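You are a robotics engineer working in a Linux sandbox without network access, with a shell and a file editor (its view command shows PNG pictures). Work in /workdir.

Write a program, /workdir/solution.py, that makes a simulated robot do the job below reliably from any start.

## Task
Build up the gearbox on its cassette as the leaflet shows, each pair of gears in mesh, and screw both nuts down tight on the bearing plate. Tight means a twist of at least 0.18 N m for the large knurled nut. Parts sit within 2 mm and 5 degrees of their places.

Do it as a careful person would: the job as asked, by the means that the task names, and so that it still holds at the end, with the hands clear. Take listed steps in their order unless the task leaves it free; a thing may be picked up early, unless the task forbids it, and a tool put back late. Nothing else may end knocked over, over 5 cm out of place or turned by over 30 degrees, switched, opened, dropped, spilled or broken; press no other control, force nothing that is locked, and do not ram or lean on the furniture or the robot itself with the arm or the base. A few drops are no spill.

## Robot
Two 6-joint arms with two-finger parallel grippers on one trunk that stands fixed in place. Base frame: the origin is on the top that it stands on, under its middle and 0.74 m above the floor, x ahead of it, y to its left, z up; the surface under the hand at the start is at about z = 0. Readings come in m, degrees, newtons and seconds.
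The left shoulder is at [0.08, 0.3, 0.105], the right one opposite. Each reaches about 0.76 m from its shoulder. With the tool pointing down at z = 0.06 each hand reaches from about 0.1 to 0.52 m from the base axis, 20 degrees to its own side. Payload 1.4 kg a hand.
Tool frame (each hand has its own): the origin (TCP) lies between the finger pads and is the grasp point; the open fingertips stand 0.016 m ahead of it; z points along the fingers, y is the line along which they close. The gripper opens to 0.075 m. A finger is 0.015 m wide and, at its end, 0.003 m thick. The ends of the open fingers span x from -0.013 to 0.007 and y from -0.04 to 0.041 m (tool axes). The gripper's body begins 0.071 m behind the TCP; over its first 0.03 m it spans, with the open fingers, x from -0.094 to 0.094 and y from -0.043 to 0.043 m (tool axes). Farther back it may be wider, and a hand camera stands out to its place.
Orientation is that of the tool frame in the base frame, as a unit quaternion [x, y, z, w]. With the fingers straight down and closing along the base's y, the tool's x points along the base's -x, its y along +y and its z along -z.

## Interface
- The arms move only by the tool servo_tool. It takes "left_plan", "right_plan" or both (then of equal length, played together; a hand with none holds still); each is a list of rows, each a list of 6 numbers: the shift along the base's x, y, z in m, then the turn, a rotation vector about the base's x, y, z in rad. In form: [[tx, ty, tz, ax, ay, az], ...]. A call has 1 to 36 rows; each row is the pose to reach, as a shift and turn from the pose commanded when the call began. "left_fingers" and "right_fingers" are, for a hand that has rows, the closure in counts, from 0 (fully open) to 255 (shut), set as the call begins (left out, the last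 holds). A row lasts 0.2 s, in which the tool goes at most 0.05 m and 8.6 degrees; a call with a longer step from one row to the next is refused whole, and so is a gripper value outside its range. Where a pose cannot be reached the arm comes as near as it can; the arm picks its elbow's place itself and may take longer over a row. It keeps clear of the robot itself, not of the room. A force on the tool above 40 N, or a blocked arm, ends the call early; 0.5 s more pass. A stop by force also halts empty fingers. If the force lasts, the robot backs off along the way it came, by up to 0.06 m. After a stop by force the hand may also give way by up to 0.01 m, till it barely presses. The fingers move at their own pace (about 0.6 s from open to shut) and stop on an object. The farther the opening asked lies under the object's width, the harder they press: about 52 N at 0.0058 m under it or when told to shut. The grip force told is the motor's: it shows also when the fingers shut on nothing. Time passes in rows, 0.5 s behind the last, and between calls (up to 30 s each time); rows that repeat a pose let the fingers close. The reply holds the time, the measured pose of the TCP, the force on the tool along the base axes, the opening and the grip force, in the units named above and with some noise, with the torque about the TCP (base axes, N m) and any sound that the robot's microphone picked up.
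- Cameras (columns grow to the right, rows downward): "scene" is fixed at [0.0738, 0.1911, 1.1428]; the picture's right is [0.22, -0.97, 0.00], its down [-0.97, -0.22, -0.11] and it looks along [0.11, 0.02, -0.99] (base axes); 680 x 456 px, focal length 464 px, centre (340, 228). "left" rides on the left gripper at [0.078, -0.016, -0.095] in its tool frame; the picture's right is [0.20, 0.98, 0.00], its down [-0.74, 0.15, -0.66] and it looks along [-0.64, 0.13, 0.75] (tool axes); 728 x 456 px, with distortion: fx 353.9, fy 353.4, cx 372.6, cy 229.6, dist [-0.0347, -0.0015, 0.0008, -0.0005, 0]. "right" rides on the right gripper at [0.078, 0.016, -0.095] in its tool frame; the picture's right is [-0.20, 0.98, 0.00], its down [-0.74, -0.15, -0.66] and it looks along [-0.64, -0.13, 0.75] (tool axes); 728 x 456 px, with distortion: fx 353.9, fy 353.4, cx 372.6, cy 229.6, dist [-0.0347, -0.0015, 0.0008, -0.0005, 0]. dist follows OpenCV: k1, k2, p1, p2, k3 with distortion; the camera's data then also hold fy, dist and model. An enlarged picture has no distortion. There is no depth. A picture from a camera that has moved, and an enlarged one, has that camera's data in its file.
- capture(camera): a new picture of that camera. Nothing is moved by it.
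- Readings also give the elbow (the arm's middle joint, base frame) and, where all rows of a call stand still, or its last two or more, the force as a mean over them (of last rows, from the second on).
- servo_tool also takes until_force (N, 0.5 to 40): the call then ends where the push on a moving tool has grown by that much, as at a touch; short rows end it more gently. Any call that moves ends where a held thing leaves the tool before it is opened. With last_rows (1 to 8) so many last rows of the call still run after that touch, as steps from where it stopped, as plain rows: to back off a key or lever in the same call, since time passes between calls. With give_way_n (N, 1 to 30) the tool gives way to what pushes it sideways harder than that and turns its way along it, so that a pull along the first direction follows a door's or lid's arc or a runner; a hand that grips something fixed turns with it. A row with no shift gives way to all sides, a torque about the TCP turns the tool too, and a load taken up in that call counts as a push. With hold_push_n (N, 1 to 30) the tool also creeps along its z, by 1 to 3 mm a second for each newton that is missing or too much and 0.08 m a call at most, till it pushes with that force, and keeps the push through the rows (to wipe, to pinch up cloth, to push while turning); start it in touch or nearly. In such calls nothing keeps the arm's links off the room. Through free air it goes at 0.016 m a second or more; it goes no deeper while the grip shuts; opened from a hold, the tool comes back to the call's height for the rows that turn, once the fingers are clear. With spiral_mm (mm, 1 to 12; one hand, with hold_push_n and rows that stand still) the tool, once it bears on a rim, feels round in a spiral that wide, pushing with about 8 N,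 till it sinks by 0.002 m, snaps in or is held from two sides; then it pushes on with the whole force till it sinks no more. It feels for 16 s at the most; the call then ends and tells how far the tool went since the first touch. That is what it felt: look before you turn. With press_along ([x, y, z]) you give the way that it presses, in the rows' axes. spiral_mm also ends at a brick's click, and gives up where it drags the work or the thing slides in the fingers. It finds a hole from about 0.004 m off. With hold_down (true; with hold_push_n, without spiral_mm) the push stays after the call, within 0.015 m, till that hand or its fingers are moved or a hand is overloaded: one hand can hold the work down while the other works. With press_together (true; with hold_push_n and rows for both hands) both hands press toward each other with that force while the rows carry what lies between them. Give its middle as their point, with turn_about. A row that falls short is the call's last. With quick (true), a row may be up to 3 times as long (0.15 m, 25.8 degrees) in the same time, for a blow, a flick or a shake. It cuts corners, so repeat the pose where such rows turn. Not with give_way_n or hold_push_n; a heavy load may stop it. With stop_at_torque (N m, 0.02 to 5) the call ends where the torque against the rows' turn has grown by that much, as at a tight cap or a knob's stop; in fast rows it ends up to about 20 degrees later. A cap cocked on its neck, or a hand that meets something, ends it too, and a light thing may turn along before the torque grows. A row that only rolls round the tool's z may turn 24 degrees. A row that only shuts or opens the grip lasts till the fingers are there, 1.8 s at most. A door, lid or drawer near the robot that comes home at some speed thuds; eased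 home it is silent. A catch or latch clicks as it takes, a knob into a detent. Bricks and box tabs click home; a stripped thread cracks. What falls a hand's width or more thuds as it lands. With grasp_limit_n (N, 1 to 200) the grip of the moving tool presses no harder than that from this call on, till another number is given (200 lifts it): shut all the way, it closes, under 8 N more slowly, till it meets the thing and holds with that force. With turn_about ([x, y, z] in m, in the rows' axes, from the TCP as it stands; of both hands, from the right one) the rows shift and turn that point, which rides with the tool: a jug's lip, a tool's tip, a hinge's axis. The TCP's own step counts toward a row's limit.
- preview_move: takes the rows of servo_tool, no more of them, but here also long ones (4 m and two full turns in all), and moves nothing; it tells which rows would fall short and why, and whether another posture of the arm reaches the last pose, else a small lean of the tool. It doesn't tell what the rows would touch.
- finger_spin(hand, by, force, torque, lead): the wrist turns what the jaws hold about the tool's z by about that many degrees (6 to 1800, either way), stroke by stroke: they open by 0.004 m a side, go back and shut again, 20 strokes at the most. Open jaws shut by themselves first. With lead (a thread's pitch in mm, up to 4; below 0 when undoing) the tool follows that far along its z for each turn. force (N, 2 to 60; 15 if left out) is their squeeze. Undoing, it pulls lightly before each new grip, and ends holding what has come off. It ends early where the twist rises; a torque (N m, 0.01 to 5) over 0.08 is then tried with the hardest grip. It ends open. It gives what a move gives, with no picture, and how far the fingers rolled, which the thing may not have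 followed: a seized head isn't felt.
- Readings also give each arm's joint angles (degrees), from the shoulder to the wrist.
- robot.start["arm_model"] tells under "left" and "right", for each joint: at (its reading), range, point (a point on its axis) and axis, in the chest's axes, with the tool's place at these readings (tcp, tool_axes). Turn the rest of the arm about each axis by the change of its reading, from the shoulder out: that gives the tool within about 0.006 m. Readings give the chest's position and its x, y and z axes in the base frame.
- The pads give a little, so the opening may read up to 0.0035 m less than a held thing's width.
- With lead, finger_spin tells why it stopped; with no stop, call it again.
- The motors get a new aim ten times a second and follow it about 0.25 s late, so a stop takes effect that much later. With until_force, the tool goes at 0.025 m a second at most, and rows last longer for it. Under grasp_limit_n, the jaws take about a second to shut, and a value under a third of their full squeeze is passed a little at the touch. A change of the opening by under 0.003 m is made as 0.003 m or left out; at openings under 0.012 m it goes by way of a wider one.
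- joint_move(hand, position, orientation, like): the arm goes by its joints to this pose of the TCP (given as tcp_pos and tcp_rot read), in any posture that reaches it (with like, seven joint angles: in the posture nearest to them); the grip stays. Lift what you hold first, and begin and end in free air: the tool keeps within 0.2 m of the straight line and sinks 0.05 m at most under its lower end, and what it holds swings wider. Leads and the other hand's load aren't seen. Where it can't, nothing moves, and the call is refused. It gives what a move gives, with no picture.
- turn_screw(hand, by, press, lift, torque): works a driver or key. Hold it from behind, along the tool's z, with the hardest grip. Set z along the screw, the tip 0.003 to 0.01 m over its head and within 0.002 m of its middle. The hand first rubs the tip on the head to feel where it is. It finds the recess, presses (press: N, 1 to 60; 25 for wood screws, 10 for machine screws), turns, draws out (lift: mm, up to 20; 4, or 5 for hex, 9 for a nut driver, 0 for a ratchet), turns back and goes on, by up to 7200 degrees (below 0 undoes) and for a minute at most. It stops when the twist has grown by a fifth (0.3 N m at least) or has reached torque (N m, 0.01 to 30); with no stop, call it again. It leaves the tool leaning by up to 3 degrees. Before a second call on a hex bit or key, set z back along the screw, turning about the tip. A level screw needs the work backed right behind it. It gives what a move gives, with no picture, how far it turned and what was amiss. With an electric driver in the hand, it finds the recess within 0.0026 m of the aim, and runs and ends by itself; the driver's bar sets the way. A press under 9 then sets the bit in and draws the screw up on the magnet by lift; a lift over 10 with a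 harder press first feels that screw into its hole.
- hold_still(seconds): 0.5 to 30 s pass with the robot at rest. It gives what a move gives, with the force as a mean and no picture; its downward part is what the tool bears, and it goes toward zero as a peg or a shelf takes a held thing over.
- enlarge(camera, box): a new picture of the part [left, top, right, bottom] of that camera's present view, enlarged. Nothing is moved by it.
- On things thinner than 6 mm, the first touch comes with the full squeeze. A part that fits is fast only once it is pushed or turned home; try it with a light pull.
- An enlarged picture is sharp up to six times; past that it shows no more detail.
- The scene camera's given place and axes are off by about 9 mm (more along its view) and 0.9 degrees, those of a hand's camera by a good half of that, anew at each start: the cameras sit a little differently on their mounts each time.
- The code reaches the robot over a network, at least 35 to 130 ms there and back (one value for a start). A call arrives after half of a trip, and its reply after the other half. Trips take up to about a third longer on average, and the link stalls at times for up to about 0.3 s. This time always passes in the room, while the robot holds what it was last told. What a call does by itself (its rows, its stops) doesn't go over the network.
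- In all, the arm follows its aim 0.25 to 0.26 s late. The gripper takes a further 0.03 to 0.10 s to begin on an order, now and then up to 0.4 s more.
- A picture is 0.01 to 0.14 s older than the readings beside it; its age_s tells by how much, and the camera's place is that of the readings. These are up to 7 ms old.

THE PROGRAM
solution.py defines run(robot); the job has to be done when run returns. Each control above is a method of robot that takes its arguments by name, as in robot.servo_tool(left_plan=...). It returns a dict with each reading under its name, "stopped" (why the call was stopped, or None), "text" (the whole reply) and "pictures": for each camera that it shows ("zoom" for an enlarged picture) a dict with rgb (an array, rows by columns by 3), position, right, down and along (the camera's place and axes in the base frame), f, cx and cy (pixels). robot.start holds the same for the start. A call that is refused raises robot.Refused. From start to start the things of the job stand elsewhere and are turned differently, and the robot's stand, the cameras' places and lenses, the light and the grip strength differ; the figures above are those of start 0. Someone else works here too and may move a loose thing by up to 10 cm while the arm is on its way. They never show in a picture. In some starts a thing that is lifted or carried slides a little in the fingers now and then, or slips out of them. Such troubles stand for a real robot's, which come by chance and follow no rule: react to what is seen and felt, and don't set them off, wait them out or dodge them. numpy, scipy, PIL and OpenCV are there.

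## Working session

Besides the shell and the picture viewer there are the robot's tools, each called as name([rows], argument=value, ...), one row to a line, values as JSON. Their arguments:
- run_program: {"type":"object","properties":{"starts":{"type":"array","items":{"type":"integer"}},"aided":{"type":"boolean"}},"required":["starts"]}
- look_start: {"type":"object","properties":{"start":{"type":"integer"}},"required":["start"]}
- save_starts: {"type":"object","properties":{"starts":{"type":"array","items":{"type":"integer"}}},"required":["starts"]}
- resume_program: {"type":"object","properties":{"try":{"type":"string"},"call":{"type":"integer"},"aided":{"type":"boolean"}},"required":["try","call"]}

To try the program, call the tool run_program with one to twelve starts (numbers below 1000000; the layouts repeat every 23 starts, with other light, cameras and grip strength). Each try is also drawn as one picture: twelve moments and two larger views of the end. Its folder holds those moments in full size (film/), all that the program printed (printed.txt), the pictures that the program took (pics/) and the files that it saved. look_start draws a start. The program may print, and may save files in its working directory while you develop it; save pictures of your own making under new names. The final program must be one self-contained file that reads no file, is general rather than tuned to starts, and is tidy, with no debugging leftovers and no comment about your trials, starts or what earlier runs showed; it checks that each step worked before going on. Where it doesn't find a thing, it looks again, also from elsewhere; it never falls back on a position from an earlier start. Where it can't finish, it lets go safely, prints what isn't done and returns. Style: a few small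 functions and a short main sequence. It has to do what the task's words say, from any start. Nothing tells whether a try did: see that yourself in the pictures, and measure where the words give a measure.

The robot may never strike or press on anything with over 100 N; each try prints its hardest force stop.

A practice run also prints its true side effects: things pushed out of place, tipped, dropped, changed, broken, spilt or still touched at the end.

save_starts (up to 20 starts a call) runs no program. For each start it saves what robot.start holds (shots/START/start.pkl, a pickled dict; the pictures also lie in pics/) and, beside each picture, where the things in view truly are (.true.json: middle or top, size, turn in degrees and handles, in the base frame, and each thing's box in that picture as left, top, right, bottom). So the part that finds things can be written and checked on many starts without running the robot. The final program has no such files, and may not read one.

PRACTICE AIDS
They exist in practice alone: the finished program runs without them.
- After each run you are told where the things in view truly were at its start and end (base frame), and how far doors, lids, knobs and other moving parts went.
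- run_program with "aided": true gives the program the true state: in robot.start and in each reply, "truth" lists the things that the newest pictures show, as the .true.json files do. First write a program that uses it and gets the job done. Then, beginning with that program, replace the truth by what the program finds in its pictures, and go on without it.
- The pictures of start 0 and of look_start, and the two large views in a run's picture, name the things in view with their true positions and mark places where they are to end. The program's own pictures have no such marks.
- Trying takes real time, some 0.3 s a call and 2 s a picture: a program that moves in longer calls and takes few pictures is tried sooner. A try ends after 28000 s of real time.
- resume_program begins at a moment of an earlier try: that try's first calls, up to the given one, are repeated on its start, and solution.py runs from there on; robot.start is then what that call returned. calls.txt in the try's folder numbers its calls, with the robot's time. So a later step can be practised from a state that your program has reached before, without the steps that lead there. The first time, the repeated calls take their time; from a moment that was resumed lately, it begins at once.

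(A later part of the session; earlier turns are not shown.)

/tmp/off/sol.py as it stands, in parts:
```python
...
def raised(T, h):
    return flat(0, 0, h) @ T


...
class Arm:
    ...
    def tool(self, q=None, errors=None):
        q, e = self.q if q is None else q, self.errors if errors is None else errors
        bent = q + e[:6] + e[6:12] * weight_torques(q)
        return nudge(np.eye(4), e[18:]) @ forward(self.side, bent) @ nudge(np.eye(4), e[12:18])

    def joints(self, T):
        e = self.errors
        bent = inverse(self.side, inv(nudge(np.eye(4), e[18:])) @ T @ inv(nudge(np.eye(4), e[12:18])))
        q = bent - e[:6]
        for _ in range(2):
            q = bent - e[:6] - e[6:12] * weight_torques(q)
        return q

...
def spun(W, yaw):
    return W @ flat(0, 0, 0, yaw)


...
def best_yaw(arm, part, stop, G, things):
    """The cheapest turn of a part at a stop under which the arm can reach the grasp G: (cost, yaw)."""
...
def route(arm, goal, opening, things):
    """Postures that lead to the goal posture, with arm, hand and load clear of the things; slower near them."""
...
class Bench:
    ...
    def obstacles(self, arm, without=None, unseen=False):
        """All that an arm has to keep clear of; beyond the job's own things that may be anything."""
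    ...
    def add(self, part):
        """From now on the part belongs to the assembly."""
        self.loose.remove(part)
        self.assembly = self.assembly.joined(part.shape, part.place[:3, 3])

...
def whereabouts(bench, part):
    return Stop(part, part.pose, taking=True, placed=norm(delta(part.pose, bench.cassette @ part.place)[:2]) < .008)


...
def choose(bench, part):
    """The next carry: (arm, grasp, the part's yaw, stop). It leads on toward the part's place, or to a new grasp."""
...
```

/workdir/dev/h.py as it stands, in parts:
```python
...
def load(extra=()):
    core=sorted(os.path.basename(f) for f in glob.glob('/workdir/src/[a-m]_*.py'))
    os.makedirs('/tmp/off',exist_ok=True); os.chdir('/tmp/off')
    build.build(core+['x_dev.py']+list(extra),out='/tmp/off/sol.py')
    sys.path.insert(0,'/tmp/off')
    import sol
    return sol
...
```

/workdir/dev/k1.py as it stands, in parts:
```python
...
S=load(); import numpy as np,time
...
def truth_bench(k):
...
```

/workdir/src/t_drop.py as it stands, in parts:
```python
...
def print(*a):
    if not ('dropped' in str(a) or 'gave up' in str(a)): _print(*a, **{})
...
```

```bash
cd /workdir; cat src/f_bench.py src/g_find.py
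```

```text
from e_plan import *


# ---------------------------------------------------------------- the bench

SIGHTINGS = 11
PARKED_ARM = Shape(boxes=[(-150, 100, -60, 60, 100, 620), (0, 320, -60, 60, 400, 660)])
CLUTTER = Shape(boxes=[(-100, 900, -1200, 1200, 0, 130)])  # whatever may stand where no one has looked yet
BACKDROP = Shape(boxes=[(-2400, 0, 0, 300, 0, 330)])  # where leaflets may stand


def clash(a, b):
    """Whether the middle of one of two things lies in the other one."""
    return any(shape.distance(apply(inv(W) @ V, other.middle()[None]))[0] < .002 for (shape, W), (other, V) in ((a, b), (b, a)))


class Bench:
    """The two arms, and what they have seen."""

    def __init__(self, robot):
        self.arms, self.busy = [Arm(robot, 'left'), Arm(robot, 'right')], None
        self.loose, self.assembly, self.cassette = parts_in_order(), CASSETTE, None
        self.furniture, self.span, self.surveyed = [], [], False

    def solids(self, without=None):
        """The shapes and poses of all that has been found."""
        found = [(part.shape, part.pose) for part in self.loose if part is not without]
        return [(shape, W) for shape, W in found + [(self.assembly, self.cassette)] + self.furniture if W is not None]

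    def obstacles(self, arm, without=None, unseen=False):
        """All that an arm has to keep clear of; beyond the job's own things that may be anything."""
        unseen = unseen or not self.surveyed
        span = (self.span or [0]) + [part.pose[1, 3] for part in self.loose if part.pose is not None]
        wall, beyond = min(-.38, min(span) - .13, span[0] - .45 if unseen else 0), max(span) + .045
        limits = Shape(boxes=[(-900, 900, -2000, wall / MM, 0, 2000), (150, 900, beyond / MM, 2000, 0, 50)])
        things = [(shape, np.eye(4)) for shape in [TABLE, STAND, limits] + [CLUTTER] * unseen]
        things += [(PARKED_ARM, flat(0, -.3 * arm.side)),
                   (BACKDROP, flat(.44, -1.2 if unseen else beyond + .03, 0, -np.pi / 2) @ LEANING)]
        return things + self.solids(arm.load[0] if arm.load else without)

    def record(self, shape, W):
        """Note where a thing of this shape has been seen."""
        twins = [part for part in self.loose if part.shape is shape]
        self.furniture = [thing for thing in self.furniture if thing[0] is not BLOCK or not clash(thing, (shape, W))]
        if twins:
            min(twins, key=lambda part: .02 if part.pose is None else norm(delta(part.pose, W)[:2])).pose = W
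            self.span += [] if self.surveyed else [W[1, 3]]
        elif not any(clash(thing, (shape, W)) for thing in self.solids()):
            self.furniture.append((shape, W))

    def add(self, part):
        """From now on the part belongs to the assembly."""
        self.loose.remove(part)
        self.assembly = self.assembly.joined(part.shape, part.place[:3, 3])

    def travel(self, arm, goal, opening=None):
        """Bring an arm to a posture, with the other one parked."""
        if self.busy not in (arm, None):
            self.park()
        self.busy, arm.trim = arm, np.zeros(6)
        if arm.play(route(arm, goal, arm.width if opening is None else opening, self.obstacles(arm)) + [goal] * 2, opening):
            raise Setback('the %s arm was stopped on its way' % arm.name)

    def park(self):
        if self.busy:
            self.travel(self.busy, PARK)
        self.busy = None


def wake(arm):
    """Measure the camera's mount, then lift the hand out of its first pose and park the arm."""
    arm.find_mount()
    T, axis = arm.tool(), rot([0, 0, arm.q[0]]) @ [0, -1, 0]
    low, high = nudge(T, np.r_[0, 0, .025, .1 * axis]), nudge(T, np.r_[0, 0, .09, .35 * axis])
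    way = [arm.joints(X) for X in line(T, low, .01) + line(low, high)]
    back = np.r_[way[-1][0], PARK[1:]]
    arm.play(way + (joint_line(arm.side, way[-1], back) + joint_line(arm.side, back, PARK))[::2] + [PARK])


def outlooks(bench, arm, points, targets):
    """Random postures that face one of the targets, and how well each shows each of the points (0 to 1)."""
    postures, base = [], [.06, .3 * arm.side, 0]
    samples = DICE.uniform([0, -50, 45, 55, -55, -112], [0, 30, 140, 84, 55, 112], (5000, 6)) * DEG
    for q, target in zip(samples, DICE.choice(targets, len(samples)) - base):
        camera = arm.tool(q) @ arm.mount
        ray = camera[:3, :3] @ [DICE.uniform(-.6, .6), -.3, 1]
        spot = camera[:3, 3] - ray * camera[2, 3] / ray[2] - base
        q[0] = np.arctan2(target[1], target[0]) - np.arctan2(spot[1], spot[0])
        if ray[2] < -.75 and abs(norm(spot) - norm(target)) < .12 and slack(q) > 4 * DEG and not folded(arm, q):
            postures.append(q)
    cameras = np.reshape([arm.tool(q) @ arm.mount for q in postures], (-1, 4, 4))
    rays = points - cameras[:, None, :3, 3]
    x, y, z = np.einsum('cji,cpj->icp', cameras[:, :3, :3], rays)
    far = norm(rays, axis=2)
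    inside = (abs(x) < .9 * z) & (y > -.57 * z) & (y < np.minimum(.6 * abs(x) - .15 * z, .25 * z))
    return np.reshape(postures, (-1, 6)), inside * (3 * (-rays[..., 2] / far - .5)).clip(0, 1) * ((.85 - far) / .4).clip(0, 1)


def visit(bench, arm, postures, merits):
    """Go to the best of the postures that is clear of everything; gives its index."""
    things = bench.obstacles(arm, unseen=True)
    for i in np.argsort(-merits)[:(merits > 0).sum()]:
        if gaps(arm.balls(postures[i], 0), things).min() > .035:
            bench.travel(arm, postures[i], 0)
            return i
    raise Setback('no place to look from')


def table_cells(x0, x1, y0, y1):
    return lattice(((x1 - x0) / 2, (y1 - y0) / 2, 0), .03) + [(x0 + x1) / 2, (y0 + y1) / 2, 0]


# ---------------------------------------------------------------- the cassette and the calibration

def match_cassette(picture, shape, guesses, reach):
    W = slide([picture], shape, guesses, lattice((reach, reach, 0), .004), .004)
    return fit([picture], shape, W, [.02] * 3 + [.06] * 3, (14, 10, 7, 5, 3.5, 2.5, 1.7, 1.2, 1.2))


def greenness(picture, P):
    r, g, b = sample(picture.rgb, picture.pixels(P)[None])[0].astype(float).T
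    return ((g - r) / (g + r + 1)).max()


def spot_cassette(picture):
    """The cassette's pose, if the picture shows its dark red base, its edges and its green band; else None."""
    r, g, b = cv2.GaussianBlur(picture.rgb, (0, 0), 1).astype(float).transpose(2, 0, 1)
    red = picture.on_plane(np.argwhere((r > 1.35 * g) & (b > .75 * g) & (picture.free > 0))[::20, ::-1], 0)
    band = np.c_[np.full(12, POSTS[1]), np.zeros(12), np.linspace(70, 103, 12)] * MM
    for _ in range(3):
        if len(red) < 20:
            break
        near = norm(red[:, None] - red[::5], axis=2) < .1
        patch = near[:, near.sum(0).argmax()]
        middle, red = red[patch].mean(0), red[~patch]
        W, _, _ = match_cassette(picture, CASSETTE, [flat(*middle, yaw) for yaw in np.arange(0, 360, 10) * DEG], .05)
        for guess in (W, W @ flat(.008, 0, 0, np.pi)):
            W, _, score = match_cassette(picture, CASSETTE, [guess], 0)
            log('spot', round(score, 2), round(greenness(picture, apply(W, band)), 2), W[:3, 3], yaw_of(W) / DEG)  # DEV
            if score > .68 and greenness(picture, apply(W, band)) > .12:
                return W


def find_cassette(bench):
    """Look over the table, with each hand in turn, till one sees the cassette; the nearer arm comes first."""
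    for arm in bench.arms * 3:
        cells = table_cells(.15, .45, *sorted([-.06 * arm.side, .48 * arm.side]))
        unseen = np.ones(len(cells))
        for _ in range(3):
            postures, views = outlooks(bench, arm, cells, cells)
            unseen *= 1 - .8 * views[visit(bench, arm, postures, views @ unseen)]
            W = spot_cassette(arm.look())
            if W is not None:
                bench.cassette, bench.span = flat(W[0, 3], W[1, 3], 0, yaw_of(W)), [W[1, 3]]
                bench.arms.sort(key=lambda arm: -arm.side * W[1, 3])
                return
    raise Setback('the cassette was not found')


def calibrate(bench, arm):
    """Look at the cassette from many postures, and fit the arm's errors to what is seen."""
    tried, pictures = [PARK], []
    while len(arm.sightings) < SIGHTINGS:
        if len(tried) > 25:
            raise Setback('the %s arm could not be calibrated' % arm.name)
        postures, views = outlooks(bench, arm, apply(bench.cassette, CASSETTE.hull()[::9]), [bench.cassette[:3, 3]])
        novelty = norm((postures[:, None] - tried) * [1.5, 2, 1.5, 1, 1.2, .5], axis=2).min(1)
        tried.append(postures[visit(bench, arm, postures, ((views > 0).mean(1) > .7) * views.mean(1) * novelty)])
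        pictures.append((arm.q, arm.look()))
        W, _, _ = match_cassette(pictures[-1][1], bench.assembly, [bench.cassette], .05 if len(arm.sightings) < 4 else .016)
        picture = arm.look(apply(W, CASSETTE.middle()), .22)
        W, info, score = fit([picture], bench.assembly, W, [.02] * 3 + [.06] * 3)
        log('sighting', round(score, 2), arm.q / DEG, mmdeg(delta(W, bench.cassette))); score < .6 and show('cal', picture, (bench.assembly, W))  # DEV
        if score > .55:
            doubt = inv(info + np.eye(6)) + np.diag([.0005] * 3 + [.003] * 3) ** 2
            arm.sightings.append((arm.q, inv(picture.pose) @ W, np.linalg.cholesky(inv(doubt)).T))
            solve_errors(bench, arm, move_cassette=arm is bench.arms[0])
    for q, picture in pictures:
        picture.pose = arm.tool(q) @ arm.mount
    return [picture for _, picture in pictures]


def solve_errors(bench, arm, move_cassette):
    """Least squares for the arm's errors; the first arm also tells where the cassette is."""
    def cassette(x):
        return bench.cassette @ flat(*x[24:26] * .01, 0, x[26] * .01) if move_cassette else bench.cassette

    def misfits(x):
        seen = [root @ delta(arm.tool(q, x[:24] * arm.SPREAD) @ arm.mount @ W, cassette(x)) for q, W, root in arm.sightings]
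        return np.concatenate([x[:24], x[24:] / 20, *seen])

    x = least_squares(misfits, np.r_[arm.errors / arm.SPREAD, 0, 0, 0], loss='soft_l1', f_scale=2, ftol=1e-3).x
    log('  solved', np.sqrt((misfits(x)[27:] ** 2).mean()).round(2), x[:24].round(1))  # DEV
    arm.errors, bench.cassette = x[:24] * arm.SPREAD, cassette(x)
from f_bench import *


# ---------------------------------------------------------------- finding the parts

def find_leaflet(bench, pictures):
    guesses = [bench.cassette @ flat(0, .22, 0, yaw * DEG) @ LEANING for yaw in range(-6, 7, 2)]
    W = slide(pictures, LEAFLET, guesses, lattice((.04, .14, 0), .004), .004)
    W, _, score = fit(pictures, LEAFLET, W, [.01, .01, .001, .003, .01, .03], (5, 3.5, 2.5, 2))
    log('leaflet', score, W[:3, 3])  # DEV
    bench.furniture.append((LEAFLET, W) if score > .5 else (BACKDROP, guesses[3] @ flat(1.2, 0)))


def blobs(bench, picture):
    """What stands out from the table and is not known yet, as rectangles on it: (pose, length and breadth)."""
    for shape, W in bench.solids() + [(STAND, np.eye(4))]:
        for piece in shape.pieces():
            picture.blank(apply(W, piece), 11)
    strong = (norm(np.dstack(picture.slopes(1)), axis=2) > .2) & (picture.free > 0)
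    strong = cv2.morphologyEx(strong.astype(np.uint8), cv2.MORPH_CLOSE, np.ones((3, 3)))
    for patch in cv2.findContours(strong, cv2.RETR_EXTERNAL, cv2.CHAIN_APPROX_NONE)[0]:
        (x, y), sides, angle = cv2.minAreaRect(picture.on_plane(patch[:, 0], .01)[:, :2].astype(np.float32))
        if min(sides) > .015 and max(sides) < .3 and -.05 < x < .65 and abs(y - bench.cassette[1, 3]) < .55:
            yield flat(x, y, 0, (angle + 90 * (sides[1] > sides[0])) * DEG), np.sort(sides)[::-1]


def coloured(picture, shape, W):
    """Whether the shape's marks have their colours in the picture."""
    pixels = picture.rgb[picture.free > 0][::20] + 1.
    wood = pixels[(pixels[:, 0] > pixels[:, 1]) & (pixels[:, 1] > 1.1 * pixels[:, 2])]
    for P, colour in shape.marks:
        P = apply(W, P[~shape.hides(P, (inv(W) @ picture.pose)[:3, 3])])
        if not len(P):
            continue
        if not len(wood) or not picture.sees(P).any():
            return False
        seen = sample(picture.rgb, picture.pixels(P[picture.sees(P)])[None])[0] + 1.
        r, g, b = np.log(np.median(seen, 0) / np.median(wood, 0))
        if (abs(np.subtract([r - g, b - g, g], COLOUR[colour])) > [.42, .65, .75]).any():
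            return False
    return True


def locate(picture, shape, guesses, moves, step):
    """The likeliest pose of a loose thing among the shifted guesses, and a score from 0 to 1 for it."""
    W = slide([picture], shape, guesses, moves, step)
    turns = [0] if len(free_yaws(shape, W)) > 2 else np.arange(-6, 7, 2) * DEG
    if len(turns) > 1:
        W = slide([picture], shape, [nudge(W, [0, 0, 0, 0, 0, turn]) for turn in turns], lattice((.007, .007, 0), .001))
    W, _, score = fit([picture], shape, W, [.005, .005, .003, .005, .005, max(turns) + 1e-5], (7, 5, 3.5, 2.5, 1.7, 1.2, 1.2))
    return W, score


def identify(picture, kinds, rectangle, sides):
    """The things that a picture shows in a rectangle on the table; kinds gives the shapes with their rests."""
    options, found = [], []
    for shape, rests in kinds.items():
        for rest in rests:
            size = np.sort(np.ptp(apply(rest, shape.hull()), axis=0)[:2])[::-1]
            if (sides > .6 * size).all():
                turns, step = ([0], .0015) if len(free_yaws(shape, rest)) > 2 else (np.arange(0, 360, 10) * DEG, .003)
                moves = lattice((*(sides - size).clip(0) / 2 + .009, 0), max(step, sides.prod() ** .5 / 100))
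                guesses = [spun(rectangle, turn) @ rest for turn in turns]
                options.append((shape, *locate(picture, shape, guesses, moves @ rectangle[:3, :3].T, step)))
    log('  options', [(NAMES(s), round(tilt_of(W) / DEG), round(float(c), 2)) for s, W, c in sorted(options, key=lambda o: -o[2])[:4]], picture.n)  # DEV
    for shape, W, score in sorted(options, key=lambda option: -option[2]):
        in_view = len(picture.edges(shape, W)[0]) > .6 * len(picture.edges(shape, W, all_over=True)[0])
        if score > .55 and in_view and coloured(picture, shape, W) and not any(clash((shape, W), thing) for thing in found):
            found.append((shape, W))
            log('  identified', NAMES(shape), round(score, 2), W[:3, 3] * 1e3, round(W[2, 2], 2))  # DEV
    return found


def notice(bench, arm, thorough=False):
    """Take a closer look at all unknown things in the hand's view; if thorough, also at what parts may stand on."""
    view, kinds = arm.look(), {shape: shape.rests[:1] for shape in [part.shape for part in bench.loose] + [BLOCK]}
    kinds.update({part.shape: part.shape.rests for part in bench.loose
                  if part.pose is None and (bench.surveyed or 'shaft' in part.name)})
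    holders = [(CASSETTE, bench.cassette)] + [thing for thing in bench.furniture if thing[0] is BLOCK]
    holders = [(W, shape.size()[:2] + .02) for shape, W in holders if thorough and view.sees(W[None, :3, 3])[0]]
    for rectangle, sides in [*blobs(bench, view), *holders]:
        picture = arm.look(rectangle[:3, 3] + [0, 0, .02], sides[0] + .04, [(bench.assembly, bench.cassette)])
        for shape, W in identify(picture, kinds, rectangle, sides):
            if not clash((shape, W), (bench.assembly, bench.cassette)):
                bench.record(shape, W)


def look_at(arm, shape, W, screens=(), margin=.03):
    return arm.look(apply(W, shape.middle()), shape.size().max() + margin, screens)


def sight_assembly(bench, arm):
    """Where the assembly is as this hand sees it from here."""
    picture = arm.look(screens=[(arm.load[0].shape, arm.tool() @ arm.load[1])] if arm.load else [])
    W, _, score = fit([picture], bench.assembly, bench.cassette, [.003] * 3 + [.005] * 3, (10, 7, 5, 3.5, 2.5, 1.7, 1.2, 1.2))
    log('assembly', round(score, 2), mmdeg(delta(W, bench.cassette))); show('assembly', picture, (bench.assembly, W))  # DEV
    return W if score > .35 else bench.cassette


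def check_seat(bench, arm, part):
    """Look whether a part is on the assembly; gives how far above its place it is, or None."""
    cassette = sight_assembly(bench, arm)
    goal = cassette @ part.place
    picture = look_at(arm, part.shape, goal, [(bench.assembly, cassette)])
    W = slide([picture], part.shape, [goal], lattice((0, 0, .006), .0005) + [0, 0, .005], .0005)
    W, _, score = fit([picture], part.shape, W, [.0005, .0005, .003, .015, .015, .005])
    log('seat', part.name, round(score, 2), mmdeg(delta(W, goal))); show('seat', picture, (part.shape, W))  # DEV
    if score > .4:
        part.pose = bench.cassette @ inv(cassette) @ W
        return delta(W, goal)[2]


def search(bench, wanted, near=None):
    """Look over the table, first near a given point, till the wanted parts are found."""
    y = bench.cassette[1, 3]
    cells = table_cells(0, .56, y - .48, y + .48)
    interest = np.ones(len(cells)) if near is None else 1 / (1 + (norm((cells - near)[:, :2], axis=1) / .08) ** 3)
    for count, arm in enumerate([bench.arms[0]] * 12 + [bench.arms[1]] * 4 + [bench.arms[0]] * 6):
        if all(part.pose is not None for part in wanted):
            return
        calibrate(bench, arm)
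        postures, views = outlooks(bench, arm, cells, DICE.choice(cells, 500, p=interest / interest.sum()))
        interest *= 1 - .85 * views[visit(bench, arm, postures, views @ interest)]
        log('view', count, arm.q / DEG)  # DEV
        if bench.surveyed and arm.look().sees(bench.cassette[None, :3, 3])[0]:
            check_seat(bench, arm, wanted[0])
        notice(bench, arm, thorough=count > 3)
```

```bash
cd /workdir; cat src/h_work.py; cat src/x_dev.py; cat build.py; cat lg.sh
```

```text
from g_find import *


# ---------------------------------------------------------------- choosing the next carry

def place_of(bench, part):
    stop = Stop(part, raised(bench.cassette @ part.place, part.short), placed=True)
    if part.shape is NUT:
        plan_stroke(bench.arms[0], part, stop, bench.obstacles(bench.arms[0], part))
    return stop


def whereabouts(bench, part):
    return Stop(part, part.pose, taking=True, placed=norm(delta(part.pose, bench.cassette @ part.place)[:2]) < .008)


def free_spots(bench, part):
    """Random poses on the table, well clear of everything, at which the part may be put down."""
    things = bench.solids(part) + [(STAND, np.eye(4))]
    for x, y, yaw in DICE.uniform([.12, min(bench.span), 0], [.42, max(bench.span), 2 * np.pi], (400, 3)):
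        W = flat(x, y, 0, yaw) @ part.shape.rests[round(tilt_of(part.pose) / (90 * DEG))]
        hull = apply(W, part.shape.hull())
        if gaps(np.c_[hull, np.full(len(hull), .025)], things).min() > 0:
            yield W


def righted(arm, part, W):
    """Stops for a tumbled part from which it tips upright; a nut that is upside down is first laid on its side."""
    rest, (x, y, _) = part.shape.lying(30 * DEG), apply(W, part.shape.middle())
    if tilt_of(W) > 135 * DEG:
        rest = part.shape.rests[1] if part.shape is NUT else raised(part.shape.lying(62 * DEG), .07 - part.width / 2)
    outward = np.arctan2(y - .3 * arm.side, x - .06)
    return [Stop(part, flat(x, y, 0, outward + yaw * DEG) @ rest) for yaw in range(0, 360, 60)]


def choose(bench, part):
    """The next carry: (arm, grasp, the part's yaw, stop). It leads on toward the part's place, or to a new grasp."""
    def onward(start):
        stops = [place] if upright(start.pose) or 'shaft' in part.name else righted(main, part, start.pose)
        return cheapest([(*plan_carry(main, part, start, stop, things), main, stop) for stop in stops])

    part.choose_grip()
    main, start, place = bench.arms[0], whereabouts(bench, part), place_of(bench, part)
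    things = bench.obstacles(main, part)
    best, detour = onward(start), 0
    for arm in bench.arms:
        detour += 20 if 'shaft' in part.name and upright(part.pose) else 3
        for count, W in enumerate(free_spots(bench, part)):
            if best[0] < detour + 1 + count / 15 or count > 60:
                break
            calibrate(bench, arm)
            spot = Stop(part, W)
            cost, G, yaw = plan_carry(arm, part, start, spot, bench.obstacles(arm, part))
            if cost + detour < best[0]:
                best = cheapest([best, (cost + detour + onward(Stop(part, W, taking=True))[0], G, yaw, arm, spot)])
    cost, G, yaw, arm, stop = best
    if G is None:
        raise Setback('no grasp was found')
    log('choose', part.name, arm.name, 'cost %.1f lean %.0f' % (cost, np.arccos(-G[2, 2]) / DEG), 'placed' if stop.placed else stop.pose[:2, 3])  # DEV
    return arm, G, yaw, stop


# ---------------------------------------------------------------- taking and carrying

def holding(arm):
    return arm.width > .006


def grip(arm, part):
    """Shut the fingers on a part; if their opening is not its width, let go again."""
    arm.wait(5, 0)
    if abs(arm.width - part.width + .001) > .004:
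        arm.wait(3, max(part.opening(), arm.width + RELEASE_BY))
        raise Setback('the fingers have missed their grip')


def in_hand(arm):
    """Look how the part sits in the fingers."""
    if not holding(arm):
        raise Setback('the part is not in the fingers')
    (part, H), T = arm.load, arm.tool()
    picture, long = look_at(arm, part.shape, T @ H), part.shape.size().max() > .1
    guesses = [T @ pose(rot([0, pivot * DEG, 0])) @ H for pivot in (range(-16, 17, 2) if long else [0])]
    slid = slide([picture], part.shape, guesses, lattice((.01, 0, .01), .001) @ T[:3, :3].T)
    spread = np.kron(np.eye(2), T[:3, :3]) * [.002, .0007, .002, .015, .04, .02 if part.shape is PLATE else .001]
    W, _, score = max((fit([picture], part.shape, guess, spread @ spread.T) for guess in (T @ H, slid)),
                      key=lambda found: found[2] - 10 * norm(delta(found[0], T @ H)[:3]))
    log('in hand', round(score, 2), mmdeg(delta(inv(T) @ W, H))); show('hand ' + part.name, picture, (part.shape, W))  # DEV
    if score > .35:
        arm.load = part, inv(T) @ W


def take(bench, arm, part, G, yaw):
    """Go over the part, look at it and round it again, grasp it and lift it."""
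    stop = whereabouts(bench, part)
    bench.travel(arm, arm.joints(raised(spun(stop.pose, yaw) @ G, stop.lift)), stop.opening)
    picture = look_at(arm, part.shape, part.pose, bench.solids(part), .05)
    W, score = locate(picture, part.shape, [part.pose], lattice((.015, .015, 0), .001), .001)
    log('found', round(score, 2), mmdeg(delta(W, part.pose))); show('take ' + part.name, picture, (part.shape, W))  # DEV
    part.pose = W if score > .45 else None
    notice(bench, arm)
    if part.pose is not W:
        raise Setback('the part is not where it was')
    stop.pose, stop.yaws, T = W, [yaw], spun(W, yaw) @ G
    if best_yaw(arm, part, stop, G, bench.obstacles(arm, part))[1] is None:
        raise Setback('the part needs another grasp')
    try:
        arm.go(raised(T, stop.lift))
        arm.settle(T, (.01, .004))
        grip(arm, part)
        arm.load = part, inv(G)
    finally:
        arm.go(raised(T, stop.lift))
    in_hand(arm)


def hover(bench, arm, stop):
    """Carry the held part over a stop; gives its pose there, turned as suits the arm."""
    for _ in range(4):
        part, H = arm.load
        _, yaw = best_yaw(arm, part, stop, inv(H), bench.obstacles(arm))
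        if yaw is None:
            break
        bench.travel(arm, arm.joints(raised(spun(stop.pose, yaw), stop.lift) @ inv(H)))
        in_hand(arm)
        if norm(delta(arm.load[1], H) * [1, 1, 1, .05, .05, .05]) < .005:
            return spun(stop.pose, yaw)
    raise Setback('the part sits badly in the fingers')


def release(arm):
    part, _ = arm.load
    arm.relax()
    arm.wait(3, part.width + RELEASE_BY)
    arm.load = None


def set_down(bench, arm, stop):
    W = hover(bench, arm, stop)
    part, H = arm.load
    try:
        arm.settle(raised(W, part.entry * stop.placed + .002) @ inv(H))
        arm.go(raised(W, -.004) @ inv(H), .003)
        release(arm)
        part.pose = W if upright(part.pose) else None
    finally:
        arm.go(raised(W, stop.lift) @ inv(H))


# ---------------------------------------------------------------- fitting

TIGHT = .18 + .12  # N m: the twist asked for, and what the wrist's friction adds to its reading
# Heights over a gear's place and twists that work its teeth in between those of its mate.
MESH = [(.006, 0), (.004, 0), (.002, .5), (0, 1), (-.001, 1), (-.002, .5), (-.003, 0), (-.004, -.5), (-.005, -1), (-.005, -1), (-.006, -.5),
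        (-.007, 0), (-.008, .5), (-.008, .5), (-.008, -.2), (-.008, 0)]


def move_load(arm, poses, **options):
    """Lead the held part through poses; gives the height at which it has come to rest."""
    _, H = arm.load
    if arm.follow([W @ inv(H) for W in poses], **options) and not holding(arm):
        raise Setback('the part has left the fingers')
    return (arm.tool() @ H)[2, 3]


def stir(arm, W, limit):
    """Lead the held part round W in widening circles; tells whether it has sunk below the height limit."""
    for radius in np.arange(1.5, 6) * MM:
        log('stir', radius, round((arm.tool() @ arm.load[1])[2, 3] - limit, 4))  # DEV
        if move_load(arm, [flat(*shift) @ W for shift in circle(0, 0, radius, 0, 10)] + [W]) < limit:
            return True
    return False


def lower(arm, goal):
    """Let the held part down to goal, stirring where it sticks and twisting a gear into mesh; tells if it got there."""
    part, H = arm.load
    here, gear = part.entry, 'gear' in part.name
    overlap = max(0, part.tip - apply(inv(H), FINGER[2] * MM)[2]) if part.short else 0
    for h in [*np.arange(part.entry - .008, .009, -.017), .009 if gear else -.005]:
        way = line(raised(goal, here), raised(goal, h), .003)
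        here, limit = h, goal[2, 3] + max(h + .005, .0025 + overlap)
        if (move_load(arm, way) > limit or part.short) and not stir(arm, way[-1], limit):
            return False
    for side in (1, -1, 1) * gear:
        left = move_load(arm, [spun(raised(goal, h), side * twist * MESH_TWIST) for h, twist in MESH]) - goal[2, 3]
        log('mesh', round(left, 4))  # DEV
        if left < .0035:
            return True
    return not gear


def turn(arm, W, G, yaw, **options):
    """Turn the hand about the axis of a nut at W, till it has the grasp G of it at that yaw."""
    now = (yaw_of(inv(W) @ arm.tool() @ inv(G)) - 1) % (-2 * np.pi) + 1
    return arm.follow([spun(W, a) @ G for a in np.linspace(now, yaw, int(abs(yaw - now) / .12) + 2)], **options)


def catch_thread(arm, goal, angle):
    """Set the held nut on its stud and give it a first stroke; tells whether it then resists a light pull."""
    nut, H = arm.load
    pressed = raised(goal, nut.entry - .004)
    move_load(arm, line(raised(goal, nut.entry), pressed, .002))
    turn(arm, pressed, inv(H), angle, stop_at_torque=.25)
    T = arm.tool()
    arm.follow([raised(T, h) for h in (0, .002, .004, .006)])
    caught = (arm.tool() - T)[2, 3] < .003 and holding(arm)
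    log('pull', round((T @ H - goal)[2, 3], 4), round((arm.tool() - T)[2, 3], 4))  # DEV
    if caught:
        arm.relax()
        arm.wait(3, nut.width + REGRIP_BY)
    turn(arm, raised(goal, nut.entry + .004 * (not caught)), inv(H), 0)
    return caught


def insert(bench, arm, stop):
    """Put the held part on the assembly, let go and lift the hand."""
    part, _ = arm.load
    for _ in range(3):
        W = hover(bench, arm, stop)
        goal, G = sight_assembly(bench, arm) @ inv(bench.cassette) @ W, inv(arm.load[1])
        try:
            arm.settle(raised(goal, part.entry + .002) @ G)
            if catch_thread(arm, goal, *stop.swing) if part.shape is NUT else lower(arm, goal):
                return release(arm)
        finally:
            arm.follow(line(arm.tool(), raised(goal, stop.lift) @ G, .008) + [raised(goal, stop.lift) @ G] * 2)
    raise Setback('the part does not go in')


def tighten(arm, axis):
    """Twist the held nut on as hard as the fingers can, and let go; tells whether the wrist felt it to be tight."""
    T, twists = arm.tool(), []
    for angle in np.arange(2, 21, 2) * DEG:
        arm.follow([spun(axis, -angle) @ inv(axis) @ T] * 2)
        twists.append(abs(arm.reply[arm.name + '_torque'][2]))
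    log('tighten', twists)  # DEV
    arm.relax()
    return np.mean(sorted(twists)[-4:]) > TIGHT


def screw(bench, arm, nut):
    """Run a nut that sits on its stud down, stroke by stroke; tells whether it has become tight."""
    stop = place_of(bench, nut)
    (angle,), G = stop.swing, grasp(nut, *stop.leans, *stop.yaws)
    bench.travel(arm, arm.joints(raised(stop.pose, stop.lift) @ G), nut.width + REGRIP_BY)
    goal, height = sight_assembly(bench, arm) @ nut.place, np.clip((nut.pose - stop.pose)[2, 3], 0, nut.entry)
    step = PITCH * MM * -angle / (2 * np.pi)
    try:
        arm.settle(raised(goal, height) @ G, (.012, .005))
        for _ in range(int(1.3 * nut.entry / step)):
            grip(arm, nut)
            log('stroke', round(height, 4), mmdeg(delta(arm.tool(), raised(goal, height) @ G)))  # DEV
            tight = turn(arm, raised(goal, height), G, angle, stop_at_torque=.25) and tighten(arm, goal)
            height = max(0, height - step)
            arm.wait(3, nut.width + REGRIP_BY)
            turn(arm, raised(goal, height), G, 0)
            if tight:
                return True
        return False
    finally:
        arm.wait(3, nut.width + REGRIP_BY)
        arm.follow(line(arm.tool(), raised(goal, stop.lift) @ G, .008) + [raised(goal, stop.lift) @ G] * 2)


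# ---------------------------------------------------------------- the job

def recover(bench):
    """After a setback: put a held part back where it was taken from, or note that it is lost."""
    arm = bench.busy
    if arm and arm.load:
        part, _ = arm.load
        arm.wait()
        if holding(arm):
            set_down(bench, arm, whereabouts(bench, part))
        else:
            arm.load, part.pose = None, None


def advance(bench, part):
    """One carry of a part; tells whether it then is in its place."""
    if part.pose is None:
        search(bench, [part], bench.busy.tool()[:3, 3])
    if part.pose is None:
        raise Setback('the part was not found')
    if part.shape is NUT and whereabouts(bench, part).placed:
        arm = bench.arms[0]
        fast = screw(bench, arm, part)
    else:
        arm, G, yaw, stop = choose(bench, part)
        take(bench, arm, part, G, yaw)
        if not stop.placed:
            set_down(bench, arm, stop)
            return False
        insert(bench, arm, stop)
        fast = part.shape is not NUT
    part.pose = None
    height = check_seat(bench, arm, part)
    return fast and height is not None and height < .003


def insist(bench, what, step, *things):
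    """Repeat a step till it tells of success, getting over setbacks on the way."""
    checkpoint(bench, what)  # DEV
    for arm in bench.arms:
        arm.mishaps = []
    for _ in range(10):
        try:
            recover(bench)
            if step(bench, *things):
                return
        except (Setback, bench.arms[0].robot.Refused) as why:
            print('%s: %s; trying again' % (what, why))
            log('SETBACK', why)  # DEV
            for arm in bench.arms:
                arm.mishaps.append(arm.q)
    raise Setback('%s: too many tries' % what)


def survey(bench):
    """Find the cassette, calibrate the nearer arm on it, and look for the leaflet and all parts."""
    if bench.cassette is None:
        find_cassette(bench)
    pictures = calibrate(bench, bench.arms[0])
    if not bench.furniture:
        find_leaflet(bench, pictures)
    search(bench, bench.loose)
    bench.surveyed = True
    return True


def clear_hands(bench):
    bench.park()
    return True


def run(robot):
    robot = Counted(robot)  # DEV
    if robot.start['t'] > 1: return resumed(robot)  # DEV
    bench = Bench(robot)
    try:
        for arm in bench.arms:
            wake(arm)
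        insist(bench, 'survey', survey)
        for part in list(bench.loose):
            insist(bench, part.name, advance, part)
            bench.add(part)
    except (Setback, robot.Refused) as why:
        print('Stopped at %s. Not done: %s.' % (why, ', '.join(part.name for part in bench.loose)))
    try:
        insist(bench, 'parking', clear_hands)
    except Setback as why:
        print('Stopped at %s.' % why)
    checkpoint(bench, 'END')  # DEV
from d_arm import *
import pickle, time
np.set_printoptions(precision=2, suppress=True, linewidth=170)
LOGF = open('log.txt', 'w')
def log(*a):
    print(*a, file=LOGF); LOGF.flush()
def say(*a):
    print(*a); log(*a)
def trace(arm, options=None):
    r = arm.reply
    extra = [l for l in r['text'].split('\n') if not l.startswith(('left_', 'right_', 'chest', 't:', 'truth', 'left joints', 'right joints'))]
    log('  t%.1f' % r['t'], arm.name[0], arm.tool()[:3, 3] * 1e3, 'err', mmdeg(delta(arm.reading, arm.aim)), 'F', arm.force, 'w%.1f' % (arm.width * 1e3),
        'g', r[arm.name + '_grip_force'], options or '', ' | '.join(extra)[:400])
def mmdeg(d): return np.r_[d[:3] * 1e3, d[3:] / DEG]
SHOTS = [0]
def show(tag, picture, *items):
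    im = picture.rgb[..., ::-1].copy(); im[picture.free == 0] //= 2
    for k, (shape, W) in enumerate(items):
        for p in picture.edges(shape, W)[1]: cv2.circle(im, (int(round(p[0])), int(round(p[1]))), 1, [(0, 255, 0), (255, 255, 0), (255, 0, 255)][k % 3], -1)
    SHOTS[0] += 1; cv2.putText(im, '%d %s' % (SHOTS[0], tag), (6, 20), 0, .6, (0, 255, 255), 2)
    cv2.imwrite('v%03d_%s.jpg' % (SHOTS[0], tag.replace(' ', '_')), im)
KEPT = []
TAG = ['']
def keep(arm, picture, at, size):
    KEPT.append(dict(n=len(KEPT) + 1, tag=TAG[0], arm=arm.name, q=arm.q, width=arm.width, pose=picture.pose, at=at, size=size, free=cv2.imencode('.png', picture.free)[1]))
    picture.n = len(KEPT)
def dump(name='kept.pkl', **more):
    pickle.dump((KEPT, more), open(name, 'wb'))
def NAMES(shape):
    for n in ('BEARING', 'INPUT_SHAFT', 'OUTPUT_SHAFT', 'PLATE', 'NUT', 'BLOCK'):
        if globals()[n] is shape: return n
    return shape.marks[0][1] + ('IN' if shape.round[0, 2] < .013 else 'OUT')
class Counted:
    def __init__(s, robot): s.r, s.calls, s.start, s.Refused = robot, 0, robot.start, robot.Refused
    def __getattr__(s, name):
        def call(**kw):
            s.calls += 1; return getattr(s.r, name)(**kw)
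        return call
def _named():
    return {id(v): k for k, v in globals().items() if isinstance(v, Shape) or (isinstance(v, type) and k in ('Shape', 'Part', 'Arm', 'Bench', 'Stop', 'Picture'))}
def checkpoint(bench, name):
    robot = bench.arms[0].robot; names = _named(); names[id(robot)] = 'ROBOT'
    class P(pickle.Pickler):
        def persistent_id(s, o): return names.get(id(o))
    for a in bench.arms: a.reply = {k: v for k, v in a.reply.items() if k != 'pictures'}
    with open('state_%d.pkl' % robot.calls, 'wb') as f: P(f).dump(bench)
    log('=====', name, 'call', robot.calls, 't', max(a.reply['t'] for a in bench.arms), 'cpu', round(time.process_time()))
    dump()
def restore(path, robot):
    class U(pickle.Unpickler):
        def persistent_load(s, k): return robot if k == 'ROBOT' else globals()[k]
    return U(open(path, 'rb')).load()
def resumed(robot):
    run, call, steps = open('/workdir/resume.txt').read().split()
    bench = restore('/workdir/runs/%s/state_%s.pkl' % (run, call), robot); robot.calls = int(call)
    try:
        for _ in range(int(steps)):
            if bench.loose: mount(bench, bench.loose[0])
    except Setback as why: say('STOPPED', why)
    checkpoint(bench, 'END')
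def spy(arm):
    if 'truth' not in arm.robot.start: return ''
    r = arm.robot.r.capture(camera=arm.name); arm.robot.calls += 1
    return [(t['centre'][2], t['yaw']) for t in r['truth'] if 'nut' in t['name']]
def mount(bench, part):
    insist(bench, part.name, advance, part); bench.add(part)
import sys,re
def build(files,dev=True,out='/workdir/solution.py'):
    s=''
    for f in files:
        for l in open('/workdir/src/'+f):
            if re.match(r'from [a-z]_\w+ import \*',l): continue
            if not dev and l.rstrip().endswith('# DEV'): continue
            s+=l
    s=re.sub(r'\n{4,}','\n\n\n',s)
    open(out,'w').write(s)
if __name__=='__main__':
    import glob,os
    core=sorted(os.path.basename(f) for f in glob.glob('/workdir/src/[a-m]_*.py'))
    if sys.argv[1:]==['final']: build(core,False)
    else: build(core+['x_dev.py']+sys.argv[1:])
#!/bin/bash
# lg.sh run [from-pattern]
grep -vE "^  t|^route|solved|^sighting|^mount|^spot|   miss" runs/$1/log.txt | sed -E 's/ +/ /g' | cut -c1-${W:-150}
```

```bash
cd /workdir; cat dev/h.py; echo ------; cat dev/k1.py; echo ------; cat dev/k2.py; echo ------; cat src/t_drop.py; cat sub.py; nproc
```

```text
import sys,os,pickle,time
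sys.path.insert(0,'/workdir')
import build,glob
def load(extra=()):
    core=sorted(os.path.basename(f) for f in glob.glob('/workdir/src/[a-m]_*.py'))
    os.makedirs('/tmp/off',exist_ok=True); os.chdir('/tmp/off')
    build.build(core+['x_dev.py']+list(extra),out='/tmp/off/sol.py')
    sys.path.insert(0,'/tmp/off')
    import sol
    return sol
class Fake:
    def __init__(s,n): s.start=pickle.load(open('/workdir/shots/%d/start.pkl'%n,'rb'))
import cv2,json,numpy as np
def kept(S,run):
    K,more=pickle.load(open('/workdir/runs/%s/kept.pkl'%run,'rb'))
    files=sorted(glob.glob('/workdir/runs/%s/pics/*_zoom.png'%run))
    for k in K: k['file']=files[k['n']-1]
    return K,more
def pic(S,k):
    j=json.load(open(k['file'][:-3]+'json')); j['rgb']=cv2.imread(k['file'])[...,::-1].copy()
    p=S.Picture(j); p.pose=k['pose']; p.free=cv2.imdecode(k['free'],0); return p
RUNS=['028_start4','028_start16','029_start3','029_start8','029_start13','029_start21','029_start35','029_start38']
TRUTH=pickle.load(open('/workdir/dev/truths.pkl','rb'))
def bench_of(S,run):
    K,more=kept(S,run); n=int(run.split('start')[1]); b=S.Bench(Fake(n)); b.cassette=more['K']
    for a,(e,m,s) in zip(b.arms,more['arms']): a.errors,a.mount,a.sightings=e,m,s
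    arms={a.name:a for a in b.arms}
    for k in K: k['pose']=arms[k['arm']].tool(k['q'])@arms[k['arm']].mount
    return b,K,TRUTH[n%23]
def state(S,run,call=None):
    n=int(run.split('start')[1]); fs=sorted(glob.glob('/workdir/runs/%s/state_*.pkl'%run),key=lambda f:int(f.split('_')[-1][:-4]))
    return S.restore(fs[0] if call is None else '/workdir/runs/%s/state_%d.pkl'%(run,call),Fake(n))
------
# offline kinematic walk through all layouts: choose + routes
from h import *
S=load(); import numpy as np,time
from numpy.linalg import inv,norm
DEG=S.DEG
def truth_bench(k):
    b=S.Bench(Fake(k)); pool=list(TRUTH[k]); lf=[x for x in pool if x['name']=='gearbox leaflet']
    L=S.flat(*lf[0]['centre'][:2],0,lf[0]['yaw']*DEG); K=L@S.flat(0,-.319)
    KS=json.load(open('/workdir/dev/cass.json')) if os.path.exists('/workdir/dev/cass.json') else {}
    if str(k) in KS: K=S.flat(*KS[str(k)][:2],0,KS[str(k)][2]*DEG)
    b.cassette=K; b.span=[K[1,3]]; b.surveyed=True; b.arms.sort(key=lambda a:-a.side*K[1,3])
    b.furniture=[(S.LEAFLET,L@S.flat(0,-.0965)@S.LEANING)]+[(S.BLOCK,S.flat(*x['centre'][:2],0,x['yaw']*DEG)) for x in pool if x['name']=='shaft block']
    for p in b.loose:
        t=[t for t in pool if all(w in t['name'].split() for w in p.name.split()) and not(p.name=='bearing' and 'plate' in t['name'])]
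        if t:
            t=t[0]; pool.remove(t); p.pose=S.flat(*t['centre'][:2],t['foot_top_z'][0],t['yaw']*DEG)@S.flat(-.004*(p.name=='plate'),0); b.span.append(p.pose[1,3])
            if 'shaft' in p.name and t['foot_top_z'][1]<.05: p.pose=S.flat(*t['centre'][:2],0,t['yaw']*DEG)@p.shape.rests[1]
    for a in b.arms: a.sightings=[0]*20; a.goal=S.PARK
    return b
if __name__=='__main__':
  for k in map(int,sys.argv[1:]):
    b=truth_bench(k); out=[]; t0=time.time()
    def go(arm,T,op):
        q=T if T.ndim==1 else arm.joints(T); n=len(S.route(arm,q,op,b.obstacles(arm))); arm.goal=q; return n
    for p in list(b.loose):
        o=''
        try:
            while p.pose is not None:
                arm,G,yaw,stop=S.choose(b,p); st=S.whereabouts(b,p)
                o+='%s%d'%('' if arm is b.arms[0] else 'X',round(np.arccos(-G[2,2])/DEG))
                go(arm,S.raised(S.spun(st.pose,yaw)@G,st.lift),st.opening); arm.load=(p,inv(G))
                y=S.best_yaw(arm,p,stop,G,b.obstacles(arm))[1]
                go(arm,S.raised(S.spun(stop.pose,y),stop.lift)@G,p.width); arm.load=None; p.pose=stop.pose
                if stop.placed:
                    if p.name=='nut': o+='s%d'%round(-stop.swing[0]/DEG)
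                    break
                o+='>'
            else: o='?'
        except S.Setback as e: o+='#'+str(e)[:12]; b.arms[0].load=b.arms[1].load=None
        out.append(o); b.add(p)
    try: go(b.arms[0],S.PARK,0)
    except S.Setback: out.append('#park')
    print(k,b.cassette[:2,3],' '.join('%3s'%o for o in out),round(time.time()-t0),flush=True)
------
# flow test with a perfect fake robot and blind vision
from k1 import *
from scipy.spatial.transform import Rotation as Ro
img=cv2.imread('/workdir/start0/pics/000_left.png')[:453,:,::-1].copy()
class Rob:
    class Refused(Exception): pass
    def __init__(s,k):
        s.start=Fake(k).start; s.r=dict(s.start); s.r.update(text='',stopped=None); s.calls=0; s.n=0; s.rows=0
        s.T={n:S.forward(sd,S.PARK) for n,sd in (('left',1),('right',-1))}; s.w={'left':0,'right':0}
    def rep(s):
        s.calls+=1
        for n,T in s.T.items():
            s.r[n+'_tcp_pos']=list(T[:3,3]); s.r[n+'_tcp_rot']=list(Ro.from_matrix(T[:3,:3]).as_quat()); s.r[n+'_grip_width']=s.w[n]
        s.r['t']=s.rows*.2+s.calls*.6
        return dict(s.r)
    def servo_tool(s,**k):
        s.r['stopped']=None
        for n in s.T:
            if n+'_plan' in k:
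                rows=np.array(k[n+'_plan']); s.rows+=len(rows); assert 0<len(rows)<=36
                P=[s.T[n]]+[S.nudge(s.T[n],r) for r in rows]
                for A,B in zip(P,P[1:]):
                    d=S.delta(B,A); assert norm(d[:3])<.05 and norm(d[3:])<8.6*DEG,d
                s.T[n]=P[-1]
                if n+'_fingers' in k: s.w[n]=.075*(1-k[n+'_fingers']/255) or (s.part.width-.001 if s.part else 0)
                if 'stop_at_torque' in k:
                    s.n+=1
                    if s.n%13==0: s.r['stopped']='torque'; s.r[n+'_torque']=[0,0,.4]
        return s.rep()
    def joint_move(s,**k): s.r['stopped']=None; return s.rep()
    def enlarge(s,**k):
        s.calls+=1
        return dict(pictures=dict(zoom=dict(rgb=img,f=354,cx=364,cy=226,right=[1,0,0],down=[0,1,0],along=[0,0,1],position=[0,0,0])))
k=int(sys.argv[1]); b=truth_bench(k); R=Rob(k); R.part=None
for a in b.arms: a.robot=R; a.read(R.rep()); a.aim=a.reading; a.goal=a.q
b.busy=b.arms[0]
if len(sys.argv)>2:
    b.loose[0].pose=None; b.loose[1].pose=None
    for sv in (False,True): b.surveyed=sv; S.search(b,b.loose,None if not sv else np.array([.3,.1,0]))
    sys.exit()
real=S.fit,S.slide
def fit(p,sh,g,*a): real[0](p,sh,g,*a); return g,np.eye(6),.8
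def slide(p,sh,ps,m,*a): real[1](p,sh,ps[:1],m,*a); return ps[len(ps)//2]@S.flat(0,0,0)
S.fit,S.slide,S.coloured=fit,slide,lambda *a:True
S.blobs=lambda *a:[]; S.spy=lambda *a:0; S.checkpoint=lambda *a:0
S.catch_thread=(lambda f:(lambda *a:f(*a) or True))(S.catch_thread)
for p in list(b.loose):
    if p.pose is None: b.add(p); continue
    R.part=p; t0=time.time(); c0=R.calls; S.mount(b,p); print(p.name,R.calls-c0,round(R.r['t']),round(time.time()-t0,1),flush=True)
b.park()
------
_travel, _search, DROPPED, MISSES = Bench.travel, search, set(), [0]
RNG = np.random.default_rng()
def travel(bench, arm, goal, opening=None):
    if arm.load and id(arm.load[0]) not in DROPPED:
        part = arm.load[0]; DROPPED.add(id(part)); arm.trim = np.zeros(6)
        way = route(arm, goal, arm.width, bench.obstacles(arm)); k = int(RNG.uniform(0, 1) * len(way))
        if way[:k]: arm.play(way[:k])
        at = arm.tool()[:3, 3].round(3)
        arm.play((way[k:] + [goal])[:2], arm.width + .012); arm.wait(4, 0)
        say('DROP', part.name, at, 'w', arm.width)
        raise Setback('dropped')
    _travel(bench, arm, goal, opening)
Bench.travel = travel
def search(bench, wanted, near=None):
    if MISSES[0] >= 2: raise Setback('gave up')
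    t = bench.arms[0].reply['t']; _search(bench, wanted, near)
    if bench.surveyed:
        W = wanted[0].pose; MISSES[0] = (MISSES[0] + 1) * (W is None)
        say('  FOUND', W is not None and (round(tilt_of(W) / DEG), W[:3, 3].round(3).tolist()), round(max(a.reply['t'] for a in bench.arms) - t))
_print = print
def print(*a):
    if not ('dropped' in str(a) or 'gave up' in str(a)): _print(*a, **{})
def log(*a):
    _print(*a, file=LOGF); LOGF.flush()
def sub(f,a,b):
    s=open('/workdir/src/'+f).read(); assert s.count(a)==1,(f,s.count(a),a); open('/workdir/src/'+f,'w').write(s.replace(a,b))
def between(f,a,b,new):
    s=open('/workdir/src/'+f).read(); i=s.index(a); j=s.index(b,i+1) if b else len(s); open('/workdir/src/'+f,'w').write(s[:i]+new+s[j:])
2
```

```bash
cd /workdir; cp -r src old/src_037; cat > dev/k3.py <<'EOF'
# heights of loaded routes
from k1 import *
rows={}
for k in map(int,sys.argv[1:]):
    b=truth_bench(k); t0=time.time()
    def go(arm,T,op):
        q=T if T.ndim==1 else arm.joints(T); t=time.time(); way=S.route(arm,q,op,b.obstacles(arm)); arm.goal=q; t=time.time()-t
        if arm.load:
            z=[(arm.tool(x)@arm.load[1])[2,3] for x in way]
            rows.setdefault(arm.load[0].name,[]).append((len(way),np.mean(z)*1e3,max(z)*1e3,z[-1]*1e3,t))
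        else: rows.setdefault('empty',[]).append((len(way),0,0,0,t))
    for p in list(b.loose):
        try:
            while p.pose is not None:
                arm,G,yaw,stop=S.choose(b,p); st=S.whereabouts(b,p)
                go(arm,S.raised(S.spun(st.pose,yaw)@G,st.lift),st.opening); arm.load=(p,inv(G))
                y=S.best_yaw(arm,p,stop,G,b.obstacles(arm))[1]
                go(arm,S.raised(S.spun(stop.pose,y),stop.lift)@G,p.width); arm.load=None; p.pose=stop.pose
                if stop.placed: break
        except S.Setback as e: print(k,p.name,e); b.arms[0].load=b.arms[1].load=None
        b.add(p)
for n,r in rows.items(): print('%-20s'%n,len(r),'rows, mean z, max z, end z, cpu',np.mean(r,0).round(1),'max',np.max(r,0).round(1))
EOF
cd dev; time python3 k3.py 0 1 2 5 6 7 9 13
```

```text
empty                115 rows, mean z, max z, end z, cpu [17.7  0.   0.   0.   0.1] max [52.   0.   0.   0.   1.5]
bearing              15 rows, mean z, max z, end z, cpu [ 21.   98.  127.2  54.5   0.1] max [ 29.  136.7 193.3  54.5   0.3]
input shaft          8 rows, mean z, max z, end z, cpu [ 11.1  78.7 101.6  50.7   0.1] max [ 18.  129.8 205.   50.7   0.2]
output shaft         8 rows, mean z, max z, end z, cpu [12.8 53.3 56.7 52.2  0. ] max [18.  56.  62.3 52.2  0. ]
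white output gear    7 rows, mean z, max z, end z, cpu [ 15.9 138.4 188.4 130.    0.1] max [ 17.  168.1 247.5 130.    0.2]
yellow output gear   8 rows, mean z, max z, end z, cpu [ 15.2 135.8 185.1 130.    0.1] max [ 19.  146.4 204.6 130.    0.1]
yellow input gear    8 rows, mean z, max z, end z, cpu [ 22.9 112.7 158.7 130.    0.1] max [ 35.  128.  186.4 130.    0.2]
red output gear      7 rows, mean z, max z, end z, cpu [ 15.1 128.2 172.1 130.    0.1] max [ 18.  133.5 198.2 130.    0.3]
red input gear       7 rows, mean z, max z, end z, cpu [ 17.9 120.2 162.3 130.    0.1] max [ 24.  134.8 192.5 130.    0.2]
blue output gear     8 rows, mean z, max z, end z, cpu [ 15.6 126.5 168.  130.    0.1] max [ 22.  137.4 231.3 130.    0.2]
blue input gear      8 rows, mean z, max z, end z, cpu [ 19.1 161.2 235.7 130.    0.4] max [ 42.  337.4 533.  130.    2.2]
plate                11 rows, mean z, max z, end z, cpu [ 25.3 130.8 174.  113.4   0.2] max [ 47.  187.5 297.5 142.    0.4]
nut                  20 rows, mean z, max z, end z, cpu [ 16.6 114.2 160.1 130.2   0.1] max [ 27.  158.9 253.1 154.    0.5]
real	3m41.358s
user	3m34.843s
sys	0m0.263s
```

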